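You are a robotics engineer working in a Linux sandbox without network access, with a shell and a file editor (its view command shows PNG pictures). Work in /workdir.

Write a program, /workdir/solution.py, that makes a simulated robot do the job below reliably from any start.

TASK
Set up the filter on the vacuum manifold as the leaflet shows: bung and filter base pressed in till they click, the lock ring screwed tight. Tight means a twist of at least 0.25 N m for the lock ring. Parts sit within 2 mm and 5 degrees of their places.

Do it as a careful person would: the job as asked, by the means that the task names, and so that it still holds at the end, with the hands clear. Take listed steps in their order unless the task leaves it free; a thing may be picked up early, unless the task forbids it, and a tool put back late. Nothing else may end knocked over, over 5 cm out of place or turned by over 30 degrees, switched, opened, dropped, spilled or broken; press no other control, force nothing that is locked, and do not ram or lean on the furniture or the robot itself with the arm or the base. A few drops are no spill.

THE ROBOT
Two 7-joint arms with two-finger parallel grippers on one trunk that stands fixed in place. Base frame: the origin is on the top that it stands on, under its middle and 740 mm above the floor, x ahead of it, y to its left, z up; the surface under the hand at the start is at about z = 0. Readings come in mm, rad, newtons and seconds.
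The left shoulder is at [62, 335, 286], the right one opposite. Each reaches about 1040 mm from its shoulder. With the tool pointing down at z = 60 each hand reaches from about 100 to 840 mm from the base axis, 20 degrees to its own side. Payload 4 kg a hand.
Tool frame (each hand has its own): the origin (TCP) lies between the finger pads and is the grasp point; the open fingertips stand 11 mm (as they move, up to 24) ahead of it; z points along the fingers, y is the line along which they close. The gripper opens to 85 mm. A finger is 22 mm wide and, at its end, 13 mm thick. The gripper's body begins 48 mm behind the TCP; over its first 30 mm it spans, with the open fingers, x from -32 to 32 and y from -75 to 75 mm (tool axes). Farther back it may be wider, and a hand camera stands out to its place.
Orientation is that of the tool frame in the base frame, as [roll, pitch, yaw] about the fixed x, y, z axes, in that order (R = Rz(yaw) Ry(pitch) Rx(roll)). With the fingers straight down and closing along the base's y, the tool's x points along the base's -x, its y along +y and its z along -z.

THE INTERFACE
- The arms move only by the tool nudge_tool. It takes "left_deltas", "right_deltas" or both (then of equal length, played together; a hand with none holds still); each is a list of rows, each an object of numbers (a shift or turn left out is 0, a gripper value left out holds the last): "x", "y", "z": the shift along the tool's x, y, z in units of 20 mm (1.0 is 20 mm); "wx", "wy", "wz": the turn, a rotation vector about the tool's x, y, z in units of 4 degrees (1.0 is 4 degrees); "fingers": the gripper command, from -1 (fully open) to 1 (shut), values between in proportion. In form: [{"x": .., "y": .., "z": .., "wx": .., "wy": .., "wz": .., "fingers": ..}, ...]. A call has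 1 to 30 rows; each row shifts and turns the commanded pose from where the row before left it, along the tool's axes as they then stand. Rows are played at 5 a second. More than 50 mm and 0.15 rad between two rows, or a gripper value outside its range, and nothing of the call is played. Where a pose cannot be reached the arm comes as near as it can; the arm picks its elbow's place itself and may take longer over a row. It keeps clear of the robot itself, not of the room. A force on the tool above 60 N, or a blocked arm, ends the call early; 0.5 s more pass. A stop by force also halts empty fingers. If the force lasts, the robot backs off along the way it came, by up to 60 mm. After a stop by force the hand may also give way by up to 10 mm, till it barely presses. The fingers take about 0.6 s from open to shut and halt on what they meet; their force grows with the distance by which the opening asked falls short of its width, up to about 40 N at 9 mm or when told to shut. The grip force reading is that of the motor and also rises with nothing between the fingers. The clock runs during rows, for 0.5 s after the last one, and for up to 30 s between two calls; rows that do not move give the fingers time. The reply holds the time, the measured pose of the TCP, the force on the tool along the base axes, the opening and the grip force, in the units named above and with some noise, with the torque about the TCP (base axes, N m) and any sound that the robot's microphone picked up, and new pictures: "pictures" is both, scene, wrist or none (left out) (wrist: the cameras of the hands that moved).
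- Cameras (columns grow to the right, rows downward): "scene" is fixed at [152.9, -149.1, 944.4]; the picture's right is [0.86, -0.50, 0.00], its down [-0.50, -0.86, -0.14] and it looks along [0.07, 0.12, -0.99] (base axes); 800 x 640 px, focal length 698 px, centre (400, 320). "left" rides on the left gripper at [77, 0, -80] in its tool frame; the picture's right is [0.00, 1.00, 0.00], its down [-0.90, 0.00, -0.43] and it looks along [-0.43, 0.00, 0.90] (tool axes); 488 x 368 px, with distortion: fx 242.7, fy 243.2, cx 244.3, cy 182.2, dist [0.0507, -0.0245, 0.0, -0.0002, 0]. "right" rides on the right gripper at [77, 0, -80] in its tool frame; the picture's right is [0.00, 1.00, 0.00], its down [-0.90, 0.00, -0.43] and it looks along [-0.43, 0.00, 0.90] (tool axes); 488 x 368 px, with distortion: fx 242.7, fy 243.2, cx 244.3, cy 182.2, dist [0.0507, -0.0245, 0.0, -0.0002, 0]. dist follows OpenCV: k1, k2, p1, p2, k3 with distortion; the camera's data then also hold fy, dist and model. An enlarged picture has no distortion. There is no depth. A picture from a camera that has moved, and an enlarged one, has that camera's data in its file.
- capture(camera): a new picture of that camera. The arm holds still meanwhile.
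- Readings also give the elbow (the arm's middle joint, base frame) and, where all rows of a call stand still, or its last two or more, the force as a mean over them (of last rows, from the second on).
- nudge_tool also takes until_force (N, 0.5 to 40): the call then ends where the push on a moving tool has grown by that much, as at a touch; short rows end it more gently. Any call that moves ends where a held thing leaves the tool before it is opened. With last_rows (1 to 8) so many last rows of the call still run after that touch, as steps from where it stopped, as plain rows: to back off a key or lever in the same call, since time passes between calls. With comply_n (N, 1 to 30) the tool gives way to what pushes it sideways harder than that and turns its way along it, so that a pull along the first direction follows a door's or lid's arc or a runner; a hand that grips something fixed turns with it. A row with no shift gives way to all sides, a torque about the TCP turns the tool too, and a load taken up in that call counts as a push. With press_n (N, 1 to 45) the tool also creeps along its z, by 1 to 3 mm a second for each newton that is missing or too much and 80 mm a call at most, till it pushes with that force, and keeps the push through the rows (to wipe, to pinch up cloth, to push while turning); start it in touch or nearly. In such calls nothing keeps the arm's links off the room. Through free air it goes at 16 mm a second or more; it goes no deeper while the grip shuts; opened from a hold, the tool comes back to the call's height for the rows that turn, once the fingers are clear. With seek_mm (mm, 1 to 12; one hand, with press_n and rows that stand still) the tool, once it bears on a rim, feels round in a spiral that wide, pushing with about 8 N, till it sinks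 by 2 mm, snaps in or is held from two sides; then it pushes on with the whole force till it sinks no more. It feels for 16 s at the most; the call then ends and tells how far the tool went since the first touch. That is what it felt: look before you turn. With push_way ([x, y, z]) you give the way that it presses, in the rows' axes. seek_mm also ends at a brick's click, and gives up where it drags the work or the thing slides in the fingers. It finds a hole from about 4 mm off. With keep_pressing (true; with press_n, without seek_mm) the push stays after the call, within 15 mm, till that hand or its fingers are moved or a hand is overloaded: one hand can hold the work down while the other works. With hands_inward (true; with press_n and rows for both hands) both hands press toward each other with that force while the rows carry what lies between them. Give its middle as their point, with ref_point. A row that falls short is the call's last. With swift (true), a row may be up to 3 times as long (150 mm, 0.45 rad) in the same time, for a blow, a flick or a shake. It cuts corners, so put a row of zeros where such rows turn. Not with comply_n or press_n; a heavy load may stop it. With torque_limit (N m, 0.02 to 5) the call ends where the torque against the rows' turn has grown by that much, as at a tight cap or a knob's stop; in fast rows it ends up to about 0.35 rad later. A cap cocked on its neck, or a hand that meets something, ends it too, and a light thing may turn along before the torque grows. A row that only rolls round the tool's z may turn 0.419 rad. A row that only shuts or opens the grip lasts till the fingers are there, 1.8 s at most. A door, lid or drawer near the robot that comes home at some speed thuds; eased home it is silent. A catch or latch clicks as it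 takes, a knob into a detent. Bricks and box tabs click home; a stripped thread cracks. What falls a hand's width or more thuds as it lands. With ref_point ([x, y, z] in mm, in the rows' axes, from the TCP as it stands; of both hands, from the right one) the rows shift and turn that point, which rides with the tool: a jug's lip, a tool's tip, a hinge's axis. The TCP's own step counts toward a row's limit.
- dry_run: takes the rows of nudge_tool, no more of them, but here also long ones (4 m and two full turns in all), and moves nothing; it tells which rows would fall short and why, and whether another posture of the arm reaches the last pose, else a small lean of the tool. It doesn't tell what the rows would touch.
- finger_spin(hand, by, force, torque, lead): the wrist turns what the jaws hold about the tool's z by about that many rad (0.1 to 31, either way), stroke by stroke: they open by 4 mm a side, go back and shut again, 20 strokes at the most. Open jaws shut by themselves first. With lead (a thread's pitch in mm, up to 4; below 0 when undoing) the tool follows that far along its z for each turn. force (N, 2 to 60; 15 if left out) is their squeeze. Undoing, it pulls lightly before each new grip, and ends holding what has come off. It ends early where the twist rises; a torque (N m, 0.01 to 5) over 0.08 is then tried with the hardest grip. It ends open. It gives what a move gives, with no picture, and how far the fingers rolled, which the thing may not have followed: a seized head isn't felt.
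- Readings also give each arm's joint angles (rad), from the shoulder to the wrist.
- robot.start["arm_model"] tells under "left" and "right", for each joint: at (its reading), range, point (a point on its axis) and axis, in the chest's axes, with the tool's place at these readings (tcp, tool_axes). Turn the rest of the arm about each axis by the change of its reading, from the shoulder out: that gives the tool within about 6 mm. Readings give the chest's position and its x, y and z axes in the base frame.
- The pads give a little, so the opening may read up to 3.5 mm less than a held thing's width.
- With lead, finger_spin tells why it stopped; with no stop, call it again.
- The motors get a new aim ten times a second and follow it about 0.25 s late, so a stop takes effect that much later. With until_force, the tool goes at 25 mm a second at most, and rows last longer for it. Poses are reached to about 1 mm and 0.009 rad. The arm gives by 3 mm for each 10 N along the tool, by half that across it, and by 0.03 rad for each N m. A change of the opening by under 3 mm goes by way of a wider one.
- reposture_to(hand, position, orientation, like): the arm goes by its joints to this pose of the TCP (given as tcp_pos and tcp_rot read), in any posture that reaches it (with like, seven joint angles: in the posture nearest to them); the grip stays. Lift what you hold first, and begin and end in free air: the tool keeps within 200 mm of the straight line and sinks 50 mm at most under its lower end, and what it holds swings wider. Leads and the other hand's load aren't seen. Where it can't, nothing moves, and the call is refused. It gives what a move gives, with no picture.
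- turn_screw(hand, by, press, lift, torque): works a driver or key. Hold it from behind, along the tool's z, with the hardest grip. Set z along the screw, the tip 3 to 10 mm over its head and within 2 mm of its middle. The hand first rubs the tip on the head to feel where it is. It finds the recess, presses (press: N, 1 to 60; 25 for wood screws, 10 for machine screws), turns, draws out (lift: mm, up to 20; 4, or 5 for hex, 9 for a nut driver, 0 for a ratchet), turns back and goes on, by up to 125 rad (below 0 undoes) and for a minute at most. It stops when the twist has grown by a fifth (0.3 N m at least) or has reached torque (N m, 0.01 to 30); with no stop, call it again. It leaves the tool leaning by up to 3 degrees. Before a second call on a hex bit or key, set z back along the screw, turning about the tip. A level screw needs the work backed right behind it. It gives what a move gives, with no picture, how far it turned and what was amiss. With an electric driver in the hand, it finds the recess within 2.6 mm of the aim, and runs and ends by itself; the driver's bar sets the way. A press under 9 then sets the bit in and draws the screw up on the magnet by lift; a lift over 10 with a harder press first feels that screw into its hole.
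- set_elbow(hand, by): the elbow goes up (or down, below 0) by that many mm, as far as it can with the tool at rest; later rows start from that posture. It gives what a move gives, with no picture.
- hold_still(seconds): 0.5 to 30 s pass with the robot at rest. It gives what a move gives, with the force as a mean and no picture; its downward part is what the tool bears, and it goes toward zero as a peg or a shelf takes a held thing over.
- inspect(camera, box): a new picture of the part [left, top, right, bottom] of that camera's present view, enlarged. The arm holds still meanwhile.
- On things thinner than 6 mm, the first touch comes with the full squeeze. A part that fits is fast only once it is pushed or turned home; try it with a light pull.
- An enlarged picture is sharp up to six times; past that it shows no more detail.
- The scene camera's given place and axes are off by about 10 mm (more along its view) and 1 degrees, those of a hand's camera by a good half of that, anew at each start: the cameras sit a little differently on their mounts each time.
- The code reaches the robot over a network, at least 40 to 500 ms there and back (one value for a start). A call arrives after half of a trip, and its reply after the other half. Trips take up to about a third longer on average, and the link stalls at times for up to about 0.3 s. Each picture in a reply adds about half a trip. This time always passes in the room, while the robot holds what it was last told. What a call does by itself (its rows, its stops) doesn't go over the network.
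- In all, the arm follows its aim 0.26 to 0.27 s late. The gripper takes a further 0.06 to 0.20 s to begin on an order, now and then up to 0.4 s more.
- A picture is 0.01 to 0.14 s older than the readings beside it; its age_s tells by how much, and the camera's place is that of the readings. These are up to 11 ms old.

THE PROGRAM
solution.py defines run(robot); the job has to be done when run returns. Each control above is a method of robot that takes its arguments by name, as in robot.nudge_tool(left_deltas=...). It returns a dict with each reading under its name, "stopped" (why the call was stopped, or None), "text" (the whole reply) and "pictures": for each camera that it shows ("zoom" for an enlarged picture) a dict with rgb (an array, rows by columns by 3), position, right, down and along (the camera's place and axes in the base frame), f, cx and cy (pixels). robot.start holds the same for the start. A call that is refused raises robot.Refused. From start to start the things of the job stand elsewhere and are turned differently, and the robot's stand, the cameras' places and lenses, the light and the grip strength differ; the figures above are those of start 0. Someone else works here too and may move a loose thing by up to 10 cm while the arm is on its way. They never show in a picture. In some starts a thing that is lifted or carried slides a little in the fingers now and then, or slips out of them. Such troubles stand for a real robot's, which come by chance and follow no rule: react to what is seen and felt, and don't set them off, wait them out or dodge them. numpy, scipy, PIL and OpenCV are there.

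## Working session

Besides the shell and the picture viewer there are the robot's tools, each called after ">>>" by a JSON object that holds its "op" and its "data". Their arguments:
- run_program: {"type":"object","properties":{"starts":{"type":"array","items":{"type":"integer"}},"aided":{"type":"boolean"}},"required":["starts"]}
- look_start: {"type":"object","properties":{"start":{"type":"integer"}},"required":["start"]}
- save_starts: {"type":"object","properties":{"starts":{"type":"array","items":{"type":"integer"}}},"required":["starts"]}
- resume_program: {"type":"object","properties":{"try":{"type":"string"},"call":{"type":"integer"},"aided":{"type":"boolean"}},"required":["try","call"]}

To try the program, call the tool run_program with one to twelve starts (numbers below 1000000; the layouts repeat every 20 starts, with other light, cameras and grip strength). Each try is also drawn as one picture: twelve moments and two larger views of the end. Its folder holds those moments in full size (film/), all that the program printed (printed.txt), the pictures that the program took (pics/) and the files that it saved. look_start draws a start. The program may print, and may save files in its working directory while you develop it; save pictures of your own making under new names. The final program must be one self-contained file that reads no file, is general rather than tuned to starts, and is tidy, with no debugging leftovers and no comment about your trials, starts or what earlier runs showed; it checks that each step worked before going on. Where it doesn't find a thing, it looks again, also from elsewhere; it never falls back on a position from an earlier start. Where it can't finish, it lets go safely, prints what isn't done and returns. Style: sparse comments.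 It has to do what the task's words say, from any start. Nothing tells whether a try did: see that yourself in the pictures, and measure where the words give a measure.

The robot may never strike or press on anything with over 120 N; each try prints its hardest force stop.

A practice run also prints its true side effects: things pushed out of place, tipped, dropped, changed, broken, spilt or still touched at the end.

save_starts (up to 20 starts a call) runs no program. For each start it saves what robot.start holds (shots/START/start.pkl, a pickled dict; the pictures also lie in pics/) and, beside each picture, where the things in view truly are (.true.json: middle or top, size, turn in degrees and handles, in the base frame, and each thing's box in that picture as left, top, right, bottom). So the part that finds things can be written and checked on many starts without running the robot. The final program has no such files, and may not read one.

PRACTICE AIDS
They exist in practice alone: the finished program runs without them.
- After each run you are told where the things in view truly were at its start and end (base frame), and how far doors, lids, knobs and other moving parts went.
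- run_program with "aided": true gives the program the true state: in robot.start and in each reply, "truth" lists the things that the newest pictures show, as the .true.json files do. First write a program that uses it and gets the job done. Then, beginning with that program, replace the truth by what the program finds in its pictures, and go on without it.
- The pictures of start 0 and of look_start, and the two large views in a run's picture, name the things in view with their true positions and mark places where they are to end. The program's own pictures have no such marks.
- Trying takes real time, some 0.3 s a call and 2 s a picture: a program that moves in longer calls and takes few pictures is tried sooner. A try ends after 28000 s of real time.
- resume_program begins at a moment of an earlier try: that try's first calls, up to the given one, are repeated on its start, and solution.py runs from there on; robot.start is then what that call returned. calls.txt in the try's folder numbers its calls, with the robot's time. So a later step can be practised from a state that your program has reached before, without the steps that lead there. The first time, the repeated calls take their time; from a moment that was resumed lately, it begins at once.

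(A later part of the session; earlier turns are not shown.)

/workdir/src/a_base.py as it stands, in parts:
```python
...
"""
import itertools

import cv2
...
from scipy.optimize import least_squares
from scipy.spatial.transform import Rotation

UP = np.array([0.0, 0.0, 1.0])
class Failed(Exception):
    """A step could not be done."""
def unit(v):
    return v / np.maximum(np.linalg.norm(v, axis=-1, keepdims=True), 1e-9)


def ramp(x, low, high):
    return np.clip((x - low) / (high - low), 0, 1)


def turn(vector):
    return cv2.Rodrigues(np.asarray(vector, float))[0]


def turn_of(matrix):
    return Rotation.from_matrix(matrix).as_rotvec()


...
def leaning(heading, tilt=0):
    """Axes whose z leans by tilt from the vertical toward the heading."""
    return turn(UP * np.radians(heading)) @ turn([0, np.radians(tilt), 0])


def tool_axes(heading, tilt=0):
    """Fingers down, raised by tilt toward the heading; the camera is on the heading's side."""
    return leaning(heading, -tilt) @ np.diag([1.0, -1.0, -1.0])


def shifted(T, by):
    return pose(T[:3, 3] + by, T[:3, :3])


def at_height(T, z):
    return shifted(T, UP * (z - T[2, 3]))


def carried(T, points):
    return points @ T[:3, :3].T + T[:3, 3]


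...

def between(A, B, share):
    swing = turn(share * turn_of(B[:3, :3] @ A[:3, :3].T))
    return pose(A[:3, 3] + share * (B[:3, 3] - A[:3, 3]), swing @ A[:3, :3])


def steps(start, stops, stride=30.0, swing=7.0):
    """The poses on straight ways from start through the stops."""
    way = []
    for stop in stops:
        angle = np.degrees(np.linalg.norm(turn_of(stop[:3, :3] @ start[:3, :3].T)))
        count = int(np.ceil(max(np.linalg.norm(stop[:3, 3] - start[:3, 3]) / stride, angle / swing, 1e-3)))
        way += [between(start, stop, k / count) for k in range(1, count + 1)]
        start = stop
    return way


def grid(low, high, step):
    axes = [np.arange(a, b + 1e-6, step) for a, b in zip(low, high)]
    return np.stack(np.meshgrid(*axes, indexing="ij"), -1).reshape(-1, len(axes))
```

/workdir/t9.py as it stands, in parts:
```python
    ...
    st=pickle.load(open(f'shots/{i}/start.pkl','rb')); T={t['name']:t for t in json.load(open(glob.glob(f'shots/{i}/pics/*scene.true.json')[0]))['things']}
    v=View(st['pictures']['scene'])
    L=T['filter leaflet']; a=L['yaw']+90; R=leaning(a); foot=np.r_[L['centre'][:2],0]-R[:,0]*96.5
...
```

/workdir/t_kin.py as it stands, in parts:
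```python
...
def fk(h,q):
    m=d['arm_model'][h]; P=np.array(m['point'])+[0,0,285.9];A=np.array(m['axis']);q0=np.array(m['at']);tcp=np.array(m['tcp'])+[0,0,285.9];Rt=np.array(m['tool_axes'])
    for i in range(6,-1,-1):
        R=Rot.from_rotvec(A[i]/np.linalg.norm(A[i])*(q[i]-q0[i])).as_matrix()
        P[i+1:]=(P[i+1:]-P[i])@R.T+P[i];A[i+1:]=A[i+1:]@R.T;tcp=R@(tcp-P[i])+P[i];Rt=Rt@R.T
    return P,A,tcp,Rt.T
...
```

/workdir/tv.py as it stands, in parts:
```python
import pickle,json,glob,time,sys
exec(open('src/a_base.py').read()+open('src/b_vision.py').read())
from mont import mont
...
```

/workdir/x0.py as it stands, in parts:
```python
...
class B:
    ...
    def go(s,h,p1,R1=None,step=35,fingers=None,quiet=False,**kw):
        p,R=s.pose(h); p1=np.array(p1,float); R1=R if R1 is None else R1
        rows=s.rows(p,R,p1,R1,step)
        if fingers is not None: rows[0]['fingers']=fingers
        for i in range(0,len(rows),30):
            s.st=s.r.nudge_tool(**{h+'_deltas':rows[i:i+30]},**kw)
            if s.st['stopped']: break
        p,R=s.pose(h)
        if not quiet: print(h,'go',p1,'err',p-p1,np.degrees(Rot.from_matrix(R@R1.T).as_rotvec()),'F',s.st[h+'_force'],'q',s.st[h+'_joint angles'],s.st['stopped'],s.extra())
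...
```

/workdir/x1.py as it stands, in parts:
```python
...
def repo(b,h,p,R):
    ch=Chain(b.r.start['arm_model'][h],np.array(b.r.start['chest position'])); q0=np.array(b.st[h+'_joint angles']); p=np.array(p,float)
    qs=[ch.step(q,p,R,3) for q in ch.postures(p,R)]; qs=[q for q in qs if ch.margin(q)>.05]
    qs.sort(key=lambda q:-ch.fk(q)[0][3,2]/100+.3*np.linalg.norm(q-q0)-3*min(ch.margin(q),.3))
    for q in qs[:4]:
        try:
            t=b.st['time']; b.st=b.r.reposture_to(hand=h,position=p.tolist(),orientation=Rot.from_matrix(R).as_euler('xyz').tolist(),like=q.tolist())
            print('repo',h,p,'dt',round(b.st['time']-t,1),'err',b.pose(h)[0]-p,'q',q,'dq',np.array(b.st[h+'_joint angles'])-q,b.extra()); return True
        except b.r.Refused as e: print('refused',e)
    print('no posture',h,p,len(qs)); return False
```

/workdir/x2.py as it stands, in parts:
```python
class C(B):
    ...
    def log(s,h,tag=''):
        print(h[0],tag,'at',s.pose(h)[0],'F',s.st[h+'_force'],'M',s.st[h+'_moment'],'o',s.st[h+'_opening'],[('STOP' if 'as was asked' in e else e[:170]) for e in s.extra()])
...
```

```bash
cd /workdir && python3 - <<'E'
s=open('src/a_base.py').read()
s=s.replace("import itertools\n","from collections import namedtuple\nfrom itertools import product\n")
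s=s.replace("from scipy.spatial.transform import Rotation\n","from scipy.spatial.distance import cdist\nfrom scipy.spatial.transform import Rotation\n")
s=s.replace('''def carried(T, points):''','''def spun(T, degrees):
    return pose(T[:3, 3], leaning(degrees) @ T[:3, :3])


def carried(T, points):''')
s=s.replace('''def between(A''','''def angle_between(A, B):
    return np.degrees(np.linalg.norm(turn_of(B[:3, :3] @ A[:3, :3].T)))


def between(A''')
s=s.replace('''        angle = np.degrees(np.linalg.norm(turn_of(stop[:3, :3] @ start[:3, :3].T)))
        count = int(np.ceil(max(np.linalg.norm(stop[:3, 3] - start[:3, 3]) / stride, angle / swing, 1e-3)))
''','''        length = np.linalg.norm(stop[:3, 3] - start[:3, 3])
        count = int(np.ceil(max(length / stride, angle_between(start, stop) / swing, 1e-3)))
''')
s=s.replace('''def grid(low, high, step):
    axes = [np.arange(a, b + 1e-6, step) for a, b in zip(low, high)]
    return np.stack(np.meshgrid(*axes, indexing="ij"), -1).reshape(-1, len(axes))
''','''def grid(low, high, step):
    return np.array(list(product(*(np.arange(a, b + 1e-6, step) for a, b in zip(low, high)))))
''')
open('src/a_base.py','w').write(s)
E
cat > src/b_things.py <<'E'


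# ---------------------------------------------------------------- the things

class Block:
    """Room that something takes up: a box, widened by a radius round its z. Soft blocks may be empty."""

    def __init__(self, low, high, radius=0.0, T=np.eye(4), soft=False):
        self.low, self.high, self.radius, self.T, self.soft = np.array(low), np.array(high), radius, T, soft

    def placed(self, T):
        return Block(self.low, self.high, self.radius, T @ self.T)

    def gaps(self, points):
        local = (points - self.T[:3, 3]) @ self.T[:3, :3]
        out = np.maximum(self.low - local, local - self.high)
        level = np.linalg.norm(np.maximum(out[:, :2], 0), axis=1) + np.minimum(out[:, :2].max(1), 0) - self.radius
        return np.hypot(np.maximum(level, 0), np.maximum(out[:, 2], 0)) + np.minimum(np.maximum(level, out[:, 2]), 0)


def frame(x0, x1, y0, y1, z0, z1=None):
    z1 = z0 if z1 is None else z1
    corners = np.array([[x0, y0, z0], [x1, y0, z1], [x1, y1, z1], [x0, y1, z0]], float)
    return list(zip(corners, np.roll(corners, -1, 0)))


class Shape:
    """A thing's look: a profile (radius, height) turned about z, straight edges, and where its paint is and isn't."""

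    def __init__(self, paint, profile=(), edges=(), painted=(), bare=(), blocks=(), tilts=(0,), turns=(0,), spacing=2.5):
        self.paint, self.edges, self.tilts, self.turns, self.spacing = paint, edges, tilts, turns, spacing
        self.profile = np.array(profile, float).reshape(-1, 2)
        self.painted, self.bare = (np.array(points, float).reshape(-1, 3) for points in (painted, bare))
        self.radius, self.height = self.profile.max(0, initial=0)
        self.middle = UP * self.height / 2
        self.blocks = blocks or [Block((0, 0, 0), (0, 0, self.height), self.radius)]
        self.solid = np.zeros((1000, 400), np.uint8)
        if len(profile) and paint != "glass":
            cv2.fillPoly(self.solid, [np.rint(self.profile * 10).astype(np.int32) + [0, 20]], 1)
            self.solid = cv2.erode(self.solid, np.ones((5, 5), np.uint8))

    def above(self, z):
        return Shape(self.paint, np.maximum(self.profile, (0, z))[self.profile[:, 1] > z - 20], spacing=self.spacing)

    def span(self, T):
        """The lowest and the highest z that it reaches in this pose."""
        middle, spread = T[2, 3] + self.profile[:, 1] * T[2, 2], self.profile[:, 0] * np.hypot(*T[:2, 2])
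        return (middle - spread).min(initial=1e4), (middle + spread).max(initial=0)

    def resting(self, spot, heading, tilt, floor):
        """The pose in which it rests on the floor with its middle over the spot."""
        axes = leaning(heading, tilt)
        drop = -self.span(pose((0, 0, 0), axes))[0] if tilt else 0
        return pose([*(spot - (axes @ self.middle)[:2]), floor + drop], axes)

    def centre(self, T):
        return carried(T, self.middle)

    def in_sight(self, points, eye):
        way = points[:, None] + unit(eye - points)[:, None] * (np.arange(1, 45) ** 1.5 / 3)[:, None]
        column = np.minimum(np.hypot(way[..., 0], way[..., 1]) * 10, 399).astype(int)
        row = np.clip(way[..., 2] * 10 + 20, 0, 999).astype(int)
        return ~self.solid[row, column].any(1)

    def outline(self, T, eye):
        """Points on the edges that the eye sees, their directions, and points on the painted faces."""
        eye = carried(np.linalg.inv(T), eye)
        points, ways, faces, lines = [], [], [self.painted], list(self.edges)
        for (r, z), (r1, z1) in zip(self.profile, np.roll(self.profile, -1, 0)):
            a = np.linspace(0, 2 * np.pi, int(2 * np.pi * r / self.spacing), endpoint=False)
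            out = np.column_stack([np.cos(a), np.sin(a), 0 * a])
            points.append(out * r + UP * z)
            ways.append(out[:, [1, 0, 2]] * (-1, 1, 0))
            if abs(r1 - r) + abs(z1 - z) > 2.5 and not len(self.painted):
                faces.append(out[::2] * (r + r1) / 2 + UP * (z + z1) / 2)
            if z1 - z > 3:
                cosine = (r + (eye[2] - z) * (r1 - r) / (z1 - z)) / max(np.hypot(*eye[:2]), 1e-6)
                for side in (-1, 1) if abs(cosine) < 1 else ():
                    a = np.arctan2(eye[1], eye[0]) + side * np.arccos(cosine)
                    out = np.array([np.cos(a), np.sin(a), 0])
                    lines.append((out * r + UP * z, out * r1 + UP * z1))
        for a, b in lines:
            count = max(1, int(np.linalg.norm(b - a) / self.spacing))
            points.append(a + (b - a) * ((np.arange(count) + 0.5) / count)[:, None])
            ways.append(np.tile(unit(b - a), (count, 1)))
        points, ways, faces = np.vstack(points), np.vstack(ways), np.vstack(faces)
        seen = self.in_sight(points, eye)
        return carried(T, points[seen]), ways[seen] @ T[:3, :3].T, carried(T, faces[self.in_sight(faces, eye)])


PORT_TOP = 66.0
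PORT = [(17, 45), (17, PORT_TOP), (13.9, PORT_TOP), (13.9, 45)]
SUPPORTS = (-59, 51)
SHAPES = {
    "manifold": Shape("pale", PORT, frame(-79, 79, -44, 44, 6) + sum((frame(x, x + 8, -30, 30, 54) for x in SUPPORTS), []),
                      painted=grid((-36, -36, 6), (36, 36, 6), 18), turns=range(0, 180, 4), spacing=5,
                      blocks=[Block((-79, -44, 0), (79, 44, 8)), Block((-100, -13, 0), (100, 13, 48)),
                              *(Block((x, -30, 0), (x + 8, 30, 54)) for x in SUPPORTS)]),
    "leaflet": Shape("pale", (), frame(0, 152, -210, 210, 0, 265), painted=grid((6, -190, 10), (6, 190, 10), 20),
                     bare=grid((-12, -190, 0), (-12, 190, 0), 20), turns=range(-90, 91, 3), spacing=12,
                     blocks=[Block((0, -210, -100), (150, 210, 306), T=pose((0, 0, 0), leaning(0, 30)))]),
    "stand": Shape("white", (), frame(-65.5, 65.5, -30.5, 30.5, 30), painted=grid((-60, -24, 30), (60, 24, 30), 24),
                   blocks=[Block((-65, -30, 0), (65, 30, 32))], turns=range(0, 180, 4), spacing=5),
    "port": Shape("pale", PORT, spacing=1.5),
    "bung": Shape("red", [(13.5, 0), (13.5, 18), (17, 18), (17, 30), (5.3, 30), (5.3, 0)], tilts=(0, 180, 79), spacing=2),
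    "base": Shape("white", [(5, 0), (5, 22), (23.4, 35), (23.4, 72), (16.5, 72), (16.5, 68), (2.9, 68), (2.9, 0)],
                  tilts=(0, 180, 90)),
    "disc": Shape("yellow", [(16, 0), (16, 8), (0, 8), (0, 0)], spacing=2),
    "funnel": Shape("glass", [(23.2, 0), (23.2, 3.6), (19.55, 3.6), (19.55, 85), (16.55, 85), (16.55, 0)],
                    tilts=(0, 180, 92.6), spacing=3),
    "ring": Shape("blue", [(28.7, 0), (28.7, 21), (20.15, 21), (20.15, 15), (24, 15), (24, 0)], tilts=(0, 180, 90)),
}

# seat: the height of its foot when put on. entry: how far it goes down after meeting the part below.
# hidden: how much of it is then out of sight. hold: the TCP's height on it when it stands upright.
# waists: where to hold it when it lies, and when it is upside down. floors: the heights it may rest at.
Part = namedtuple("Part", "seat entry hidden hold waists floors clicks", defaults=((0,), False))
PARTS = {
    "bung": Part(48, 18, 18, 42.5, (24, 6), clicks=True),
    "base": Part(54, 24, 24, 72, (55, 45), clicks=True),
    "disc": Part(122, 4, 4, 27, (4, 4), floors=(0, 38)),
    "funnel": Part(126, 4, 30, 85, (55, 25)),
    "ring": Part(124, 72, 0, 34.5, (16, 5)),
}
RING_HOME, PITCH, TWIST = 115.0, 3.0, 0.42

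# The table, the camera's post, and on either side the room that other work may take up.
ROOM = [Block((-2000, -2000, -100), (2000, 2000, 0)), Block((0, 0, 0), (0, 0, 38), 52),
        Block((-100, -26, 0), (70, 26, 106)), Block((-60, 0, 0), (0, 0, 1000), 22),
        Block((100, 245, -100), (900, 900, 110), soft=True), Block((100, -900, -100), (900, -290, 110), soft=True)]
E
cat > src/c_view.py <<'E'


# ---------------------------------------------------------------- seeing

RESTING = (50, 50, 0.01, 1e-4, 1e-4, 1)
LOOSE = (5, 5, 5, 0.1, 0.1, 0.1)
SEEN = 0.42


def camera_of(picture):
    axes = np.column_stack([picture["right"], picture["down"], picture["along"]])
    return pose(picture["position"], Rotation.from_matrix(axes).as_matrix())


class View:
    """An undistorted picture, in which shapes are searched for and fitted."""

    def __init__(self, picture, camera):
        self.eye, self.axes = camera[:3, 3], camera[:3, :3]
        self.f, self.principal = picture["f"], np.array([picture["cx"], picture["cy"]]) - 0.5
        self.tone = np.log(cv2.GaussianBlur(np.asarray(picture["rgb"], np.float32), (0, 0), 0.8) + 8)
        self.size = np.array(self.tone.shape[1::-1])
        red, green, blue = np.moveaxis(self.tone, 2, 0)
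        cool = blue - red
        mat = (cool > 0.17) & (cool < 0.55)
        mat_cool, mat_light = (np.median(cool[mat]), np.median(green[mat])) if mat.mean() > 0.03 else (0.3, 4.9)
        pale = ramp(mat_cool - cool, 0.05, 0.13) * ramp(cool, -0.45, -0.3)
        self.paints = {"red": ramp(red - green, 0.3, 0.5), "blue": ramp(cool - mat_cool, 0.25, 0.42), "pale": pale,
                       "yellow": ramp(green - blue, 0.25, 0.45) * ramp(red - green, 0.55, 0.4),
                       "white": pale * ramp(green - mat_light, 0, 0.2),
                       "glass": pale * ramp(green - mat_light, 0.55, 0.35) * ramp(green - mat_light, -0.5, -0.3)}
        gx, gy = (cv2.Sobel(self.tone, cv2.CV_32F, d, 1 - d) / 8 for d in (1, 0))
        along, across = (gx * gx - gy * gy).sum(2), 2 * (gx * gy).sum(2)
        strength, angle = ramp(np.hypot(along, across) ** 0.5, 0.01, 0.04), np.arctan2(across, along) / 2
        self.edges = np.array([strength * np.cos(angle - k * np.pi / 12) ** 16 for k in range(12)])

    def project(self, points):
        seen = (points - self.eye) @ self.axes
        return seen[..., :2] / np.maximum(seen[..., 2:], 1) * self.f + self.principal

    def scale(self, point):
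        return self.f / max((point - self.eye) @ self.axes[:, 2], 30)

    def normals(self, points, ways):
        """The directions across the edges in the picture, and their numbers among self.edges."""
        normals = unit(self.project(points + 0.1 * ways) - self.project(points))[:, ::-1] * [1, -1]
        return normals, np.rint(np.arctan2(normals[:, 1], normals[:, 0]) * 12 / np.pi).astype(int) % 12

    def read(self, image, pixels, *layer):
        pixels = np.rint(pixels).astype(int)
        inside = ((pixels >= 0) & (pixels < self.size)).all(-1)
        column, row = np.moveaxis(pixels * inside[..., None], -1, 0)
        return image[(*layer, row, column)] * inside

    def paint_match(self, shape, T, faces, shifts=np.zeros(3)):
        painted, bare = (self.read(self.paints[shape.paint], self.project(points + shifts[..., None, :]))
                         for points in (faces, carried(T, shape.bare)))
        return np.maximum(painted.sum(-1) / max(len(faces), 1) - bare.sum(-1) / max(len(shape.bare), 1), 0)

    def nearest_edges(self, points, normals, reach):
        """For each point the offset in pixels to the best edge along its normal, and how clear that edge is."""
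        offsets = np.arange(-reach - 1, reach + 1.01, 0.5)
        scan = (self.project(points)[:, None] + offsets[:, None] * normals[:, None]).astype(np.float32)
        tones = cv2.remap(self.tone, scan[..., 0], scan[..., 1], cv2.INTER_CUBIC, borderMode=cv2.BORDER_REPLICATE)
        slope = np.linalg.norm(tones[:, 2:] - tones[:, :-2], axis=2)
        before, here, after = slope[:, :-2], slope[:, 1:-1], slope[:, 2:]
        found = offsets[2:-2] + 0.25 * (before - after) / np.minimum(before - 2 * here + after, -1e-6)
        peak = (here >= before) & (here >= after)
        best = np.arange(len(points)), (peak * np.sqrt(here) / (1 + (offsets[2:-2] / reach) ** 2)).argmax(1)
        inside = ((scan[:, [0, -1]] >= 0) & (scan[:, [0, -1]] < self.size)).all((1, 2))
        return np.clip(found[best], -reach, reach), (peak * ramp(here, 0.01, 0.04))[best] * inside

    def fit(self, shape, T, leeway=RESTING, reach=4.0, axes=np.eye(3)):
        """Moves the shape onto the picture's edges, as far as leeway along and about axes allows; gives (score, pose)."""
        scale = self.scale(shape.centre(T))
        fine = max(2, 0.6 * scale)
        stiffness, moved = np.diag((fine / 2 / np.array(leeway)) ** 2), np.zeros(6)
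        for pixels in np.geomspace(max(fine, reach * scale), fine, 8):
            points, ways, _ = shape.outline(T, self.eye)
            normals, _ = self.normals(points, ways)
            offsets, clear = self.nearest_edges(points, normals, pixels)
            centre = shape.centre(T)
            motions = [*axes.T, *(np.cross(axis, points - centre) for axis in axes.T)]
            J = np.column_stack([((self.project(points + 1e-3 * m) - self.project(points)) * normals).sum(1) * 1e3
                                 for m in motions])
            change = np.zeros(6)
            for _ in range(4):
                weight = clear / (1 + (3 * (offsets - J @ change) / pixels) ** 2)
                change = np.linalg.solve(J.T * weight @ J + stiffness, J.T * weight @ offsets - stiffness @ moved)
            moved += change
            T = pose(centre + axes @ change[:3], turn(axes @ change[3:])) @ shifted(T, -centre)
        points, ways, faces = shape.outline(T, self.eye)
        normals, layers = self.normals(points, ways)
        offsets, _ = self.nearest_edges(points, normals, fine)
        match = self.read(self.edges, self.project(points) + offsets[:, None] * normals, layers)
        return (match * ramp(abs(offsets) / fine, 1, 0.5)).mean() * np.sqrt(self.paint_match(shape, T, faces)), T

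    def search(self, shape, spots, step, floors=(0,), tilts=(0,)):
        """The best (score, pose) of the shape resting over one of the spots."""
        width = 2 * int(0.6 * step * self.scale(np.r_[spots.mean(0), 0]) + 0.5) + 1
        edges = np.array([cv2.dilate(e, np.ones((width, width), np.uint8)) for e in self.edges])
        rests = [(heading, tilt, floor) for tilt in tilts for floor in floors
                 for heading in (range(0, 360, 12) if tilt % 180 else shape.turns)]
        tiles = np.floor(spots / (20 * step)) @ [1, 1000]
        found = {}
        for tile in np.unique(tiles):
            here = np.pad(spots[tiles == tile], ((0, 0), (0, 1)))
            columns = self.project(here[:, None] + grid((0, 0, 0), (0, 0, 70), 10))
            if self.read(self.paints[shape.paint], columns).max() < 0.7:
                continue
            for rest in rests:
                T = shape.resting(here.mean(0)[:2], *rest)
                points, ways, faces = shape.outline(T, self.eye)
                painted = self.paint_match(shape, T, faces[::1 + len(faces) // 20], here - here.mean(0))
                shifts, painted = (here - here.mean(0))[painted > 0.3], painted[painted > 0.3]
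                if len(shifts):
                    match = self.read(edges, self.project(points + shifts[:, None]), self.normals(points, ways)[1])
                    scores = match.mean(1) * np.sqrt(painted)
                    found.setdefault(rest[1:], []).append((scores.max(), shifted(T, shifts[scores.argmax()])))
        fits = [self.fit(shape, T, reach=1.2 * step)
                for kind in found.values() for _, T in sorted(kind, key=lambda f: -f[0])[:6]]
        return max(fits, key=lambda f: f[0], default=(0.0, None))
E
git mv 2>/dev/null; mv src/b_vision.py tmp/b_vision_old.py
cat > src/d_arm.py <<'E'


# ---------------------------------------------------------------- the arms

class Link:
    """The robot's controls, with its newest readings and all that it has heard."""

    def __init__(self, robot):
        self.robot, self.reading, self.sounds = robot, dict(robot.start), []

    def call(self, control, **arguments):
        reply = getattr(self.robot, control)(**arguments)
        self.reading.update(reply)
        for line in reply["text"].splitlines():
            if line.startswith("heard:"):
                self.sounds += line.replace(",", " ").split()[1:]
        return reply

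    def zoom(self, camera, middle=(0, 0), half=1e4):
        size = np.array(self.robot.start["pictures"][camera]["rgb"].shape[1::-1])
        half = np.clip(half, size.min() / 12, size / 2)
        middle = np.clip(middle, half, size - half)
        box = np.rint([*(middle - half), *(middle + half)]).astype(int).tolist()
        return self.call("inspect", camera=camera, box=box)["pictures"]["zoom"]


def hand_balls(opening):
    """The gripper, its camera and the wrist as balls (x, y, z, radius) in the tool frame."""
    tip, half = np.interp(opening, (0, 47, 70, 85), (24, 22, 17, 11)), opening / 2
    sides = [(x, half + 6.5, tip - back, 7) for x in (-5, 5) for back in (7, 20)]
    sides += [(0, half + 13, tip - 42, 16), (0, 45 + opening / 7, -45, 19), (0, 38, -72, 24), (57, 26, -152, 30)]
    middle = [(0, 0, -80, 32), (83, 0, -100, 25), (-36, 0, -102, 24), (0, 0, -112, 40)]
    middle += [(0, 0, z, 46) for z in (-155, -205, -255, -309)]
    return np.array(middle + [(x, s * y, z, r) for x, y, z, r in sides for s in (-1, 1)], float)


def balls_at(T, balls):
    return np.column_stack([carried(T, balls[:, :3]), balls[:, 3]])


class Arm:
    def __init__(self, link, side):
        self.link, self.side, self.outward = link, side, 1 if side == "left" else -1
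        start = link.robot.start
        model, chest = start["arm_model"][side], pose(start["chest position"], np.transpose(start["chest axes"]))
        self.rest, self.ranges = np.array(model["at"]), np.array(model["range"])
        self.points, self.axes = carried(chest, np.array(model["point"])), unit(model["axis"] @ chest[:3, :3].T)
        self.tool = chest @ pose(model["tcp"], Rotation.from_matrix(np.transpose(model["tool_axes"])).as_matrix())
        self.lens = start["pictures"][side]
        self.mount, self.mount_error = np.linalg.inv(self.pose) @ camera_of(self.lens), np.eye(4)
        self.force, self.load, self.grip = np.zeros(3), None, None

    def read(self, name):
        return np.array(self.link.reading[f"{self.side}_{name}"])

    @property
    def pose(self):
        return pose(self.read("tcp_pos"), Rotation.from_euler("xyz", self.read("tcp_rot")).as_matrix())

    def links(self, q):
        """The joints' points and axes, and the tool's pose."""
        R, t, points, axes = np.eye(3), np.zeros(3), np.empty((7, 3)), np.empty((7, 3))
        for i in range(7):
            points[i], axes[i] = R @ self.points[i] + t, R @ self.axes[i]
            R = R @ turn(self.axes[i] * (q[i] - self.rest[i]))
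            t = points[i] - R @ self.points[i]
        return points, axes, pose(t, R) @ self.tool

    def solve(self, q, goal):
        for _ in range(2):
            points, axes, T = self.links(q)
            J = np.vstack([np.cross(axes, T[:3, 3] - points).T / 1000, axes.T])
            error = np.r_[(goal[:3, 3] - T[:3, 3]) / 1000, turn_of(goal[:3, :3] @ T[:3, :3].T)]
            q = q + J.T @ np.linalg.solve(J @ J.T + 1e-6 * np.eye(6), error)
        return q

    def margin(self, q):
        return min((q - self.ranges[:, 0]).min(), (self.ranges[:, 1] - q).min())

    def postures(self, goal):
        """Joint angles that reach the goal with the elbow up."""
        points, axes, straight = self.links(np.zeros(7))
        shoulder, (upper, fore, hand) = points[1], np.diff([*points[[1, 3, 5], 2], straight[2, 3]])
        wrist = goal[:3, 3] - hand * goal[:3, 2]
        span, way = np.linalg.norm(wrist - shoulder), unit(wrist - shoulder)
        if not abs(upper - fore) < span < upper + fore:
            return []
        bend = np.arccos((span ** 2 - upper ** 2 - fore ** 2) / (2 * upper * fore))
        rise = np.arctan2(fore * np.sin(bend), upper + fore * np.cos(bend))

        def zyz(M, s):
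            return np.arctan2(s * M[1, 2], s * M[0, 2]), s * np.arccos(M[2, 2].clip(-1, 1)), np.arctan2(s * M[2, 1], -s * M[2, 0])

        found = []
        for swivel, s, t in product(np.radians(range(-45, 46, 15)), (1, -1), (1, -1)):
            y = turn(way * swivel) @ unit(np.cross(UP, way))
            z = turn(-y * rise) @ way
            top = np.column_stack([np.cross(y, z), y, z])
            rest = (top @ turn([0, bend, 0])).T @ goal[:3, :3] @ straight[:3, :3].T
            found.append(np.r_[zyz(top, s), bend, zyz(rest, t)] * np.round(axes[:, 1] + axes[:, 2]))
        return [self.solve(q, goal) for q in found if self.margin(q) > 0.1]

    def balls(self, q, hand):
        points, _, T = self.links(q)
        limbs = np.vstack([np.linspace(points[1], points[3], 6)[1:], np.linspace(points[3], points[5], 6)[1:]])
        return np.vstack([np.pad(limbs, ((0, 0), (0, 1)), constant_values=50), balls_at(T, hand)])

    def play(self, way, opening=None, rest=0, **options):
        """Takes the tool from where it is through the poses; gives why it was stopped, if it was."""
        rows = []
        for A, B in zip([self.pose] + way, way):
            step = np.linalg.inv(A) @ B
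            values = np.r_[step[:3, 3] / 20, np.degrees(turn_of(step[:3, :3])) / 4]
            rows.append(dict(zip(("x", "y", "z", "wx", "wy", "wz"), values.tolist())))
        rows += [{"x": 0.0} for _ in range(rest)]
        if opening is not None:
            rows[0]["fingers"] = float(1 - 2 * opening / 85)
        for k in range(0, len(rows), 30):
            reply = self.link.call("nudge_tool", **{f"{self.side}_deltas": rows[k:k + 30]}, **options)
            self.force = np.array(reply.get(f"{self.side}_mean force", reply[f"{self.side}_force"]))
            if reply["stopped"]:
                return reply["stopped"]

    def move(self, stops, stride=30.0, **options):
        stopped = self.play(steps(self.pose, stops, stride), rest=2, **options)
        self.check_load()
        if stopped or np.linalg.norm(self.pose[:3, 3] - stops[-1][:3, 3]) > 15:
            raise Failed(f"the {self.side} hand didn't get there ({stopped or 'out of reach'})")

    def shift(self, by, stride=30.0, **options):
        return self.play(steps(self.pose, [shifted(self.pose, by)], stride), rest=3, **options)

    def fingers(self, opening):
        self.play([], opening, rest=1)

    def check_load(self):
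        if self.load and self.read("opening") < SHAPES[self.load].radius:
            name, self.load = self.load, None
            raise Failed(f"the {name} slipped out of the fingers")

    def look(self, point, radius=1e4):
        seen = carried(np.linalg.inv(self.pose @ self.mount @ self.mount_error), point)
        scale = self.lens["f"] / max(seen[2], 1)
        picture = self.link.zoom(self.side, seen[:2] * scale + (self.lens["cx"], self.lens["cy"]), radius * scale)
        return View(picture, camera_of(picture) @ self.mount_error)
E
cat > src/e_plan.py <<'E'


# ---------------------------------------------------------------- finding ways

Choice = namedtuple("Choice", "arm stops cost", defaults=(0.0,))
Posture = namedtuple("Posture", "pose joints")
HIGH = 340.0


def crowding(balls, blocks, others):
    """A cost for how near the balls come to the blocks and the other balls; infinite if they touch."""
    cost = 0.0
    gaps = [((block.gaps(balls[:, :3]) - balls[:, 3]).min(), block.soft) for block in blocks]
    gaps.append(((cdist(balls[:, :3], others[:, :3]) - balls[:, 3:] - others[:, 3]).min(), False))
    for gap, soft in gaps:
        cost += max(10 - gap, 0) / 3 if soft else max(30 - gap, 0) ** 2 / 15 if gap > 1 else np.inf
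    return cost


class Planner:
    """Picks among ways to do a thing the one that keeps clearest of the room and of the joints' ends."""

    def __init__(self, arms, things):
        self.arms, self.things, self.refused = arms, things, []

    def blocks(self, without=()):
        return ROOM + [block.placed(T) for name, T in self.things.items() if name not in without
                       for block in SHAPES[name].blocks]

    def others(self, arm):
        other, = (a for a in self.arms if a is not arm)
        return other.balls(other.read("joint angles"), hand_balls(other.read("opening")))

    def ways(self, arm, goal):
        start, q = arm.pose, arm.read("joint angles")
        low = max(start[2, 3], goal[2, 3])
        yield [goal]
        for z in sorted({low, max(low, (low + HIGH) / 2), max(low, HIGH)}):
            yield [at_height(start, z), at_height(goal, z), goal]
        for z in sorted({max(low, HIGH - 80), max(low, HIGH)}):
            gate = at_height(goal, z)
            postures = [p for p in arm.postures(gate) if not any(np.allclose(p, r, atol=0.2) for r in self.refused)]
            postures.sort(key=lambda p: np.linalg.norm(p - q) / 2 + abs(p[2]) - 4 * min(arm.margin(p), 0.7))
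            for p in postures[:4]:
                yield [at_height(start, z), Posture(gate, p), goal]

    def rehearse(self, arm, q, start, stops):
        """The joint angles along the stops, or None if the arm can't follow them."""
        trace = [q]
        for stop in stops:
            if isinstance(stop, Posture):
                trace += list(np.linspace(trace[-1], stop.joints, 20)[1:])
                start = stop.pose
                continue
            for T in steps(start, [stop]):
                trace.append(arm.solve(trace[-1], T))
                if abs(trace[-1] - trace[-2]).max() > 0.4 or arm.margin(trace[-1]) < min(0.07, arm.margin(q) - 0.01):
                    return None
            start = stop
        return np.array(trace)

    def plan(self, choices, opening, touching=()):
        """The best choice and the way to its first stop. Its stops may come near the things named in touching."""
        hand = hand_balls(opening)
        blocks, fewer = self.blocks([arm.load for arm in self.arms]), self.blocks(touching)
        others = {arm: self.others(arm) for arm in self.arms}
        ranked = []
        for choice in choices:
            balls = np.vstack([balls_at(T, hand) for T in steps(choice.stops[0], choice.stops, 15)])
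            ranked.append((choice.cost + crowding(balls, fewer, others[choice.arm]), choice))
        ranked.sort(key=lambda r: r[0] + angle_between(r[1].arm.pose, r[1].stops[0]) / 30)
        best, worked = (np.inf, None, None), 0
        for cost, choice in ranked:
            arm, stops = choice.arm, choice.stops
            if cost >= best[0] or worked > 40 or not arm.postures(stops[-1]):
                continue
            laden = hand
            if arm.load:
                shape = SHAPES[arm.load]
                load = [(0, 0, k * shape.height, np.hypot(shape.radius, shape.height / 4)) for k in (0.25, 0.75)]
                laden = np.vstack([hand, balls_at(arm.grip, np.array(load))])
            for way in self.ways(arm, stops[0]):
                by_joints = any(isinstance(stop, Posture) for stop in way)
                if cost + 15 * by_joints >= best[0]:
                    break
                there = self.rehearse(arm, arm.read("joint angles"), arm.pose, way)
                work = None if there is None else self.rehearse(arm, there[-1], stops[0], stops)
                if work is None:
                    continue
                balls = [arm.balls(q, laden) for q in there[min(2, len(there) - 1):]]
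                balls += [arm.balls(q, hand[:0]) for q in work]
                total = (cost + 15 * by_joints + crowding(np.vstack(balls), blocks, others[arm])
                         + 2 * np.linalg.norm(np.diff(there, axis=0), axis=1).sum()
                         + 150 * max(0.5 - arm.margin(work), 0) ** 2 + 20 * max(0.3 - arm.margin(there), 0)
                         + max(600 - arm.links(work[-1])[0][3, 2], 0) / 20)
                worked += total < np.inf
                best = min(best, (total, choice, way), key=lambda b: b[0])
        if best[1] is None:
            raise Failed("there is no free way for the hand")
        return best[1:]

    def travel(self, choices, opening=None, touching=()):
        """Brings an arm to the first stop of the best choice, which it gives."""
        for _ in range(4):
            choice, way = self.plan(choices, opening or choices[0].arm.read("opening"), touching)
            arm = choice.arm
            if len(way) > 1 and isinstance(way[1], Posture):
                gate, joints = way[1]
                arm.move(way[:1])
                try:
                    arm.link.call("reposture_to", hand=arm.side, position=gate[:3, 3].tolist(), like=joints.tolist(),
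                                  orientation=Rotation.from_matrix(gate[:3, :3]).as_euler("xyz").tolist())
                except arm.link.robot.Refused:
                    self.refused.append(joints)
                    continue
                way = way[2:]
            arm.move(way, opening=opening)
            return choice
        raise Failed("the arm can't change its posture")
E
```

```text
(no output)
```

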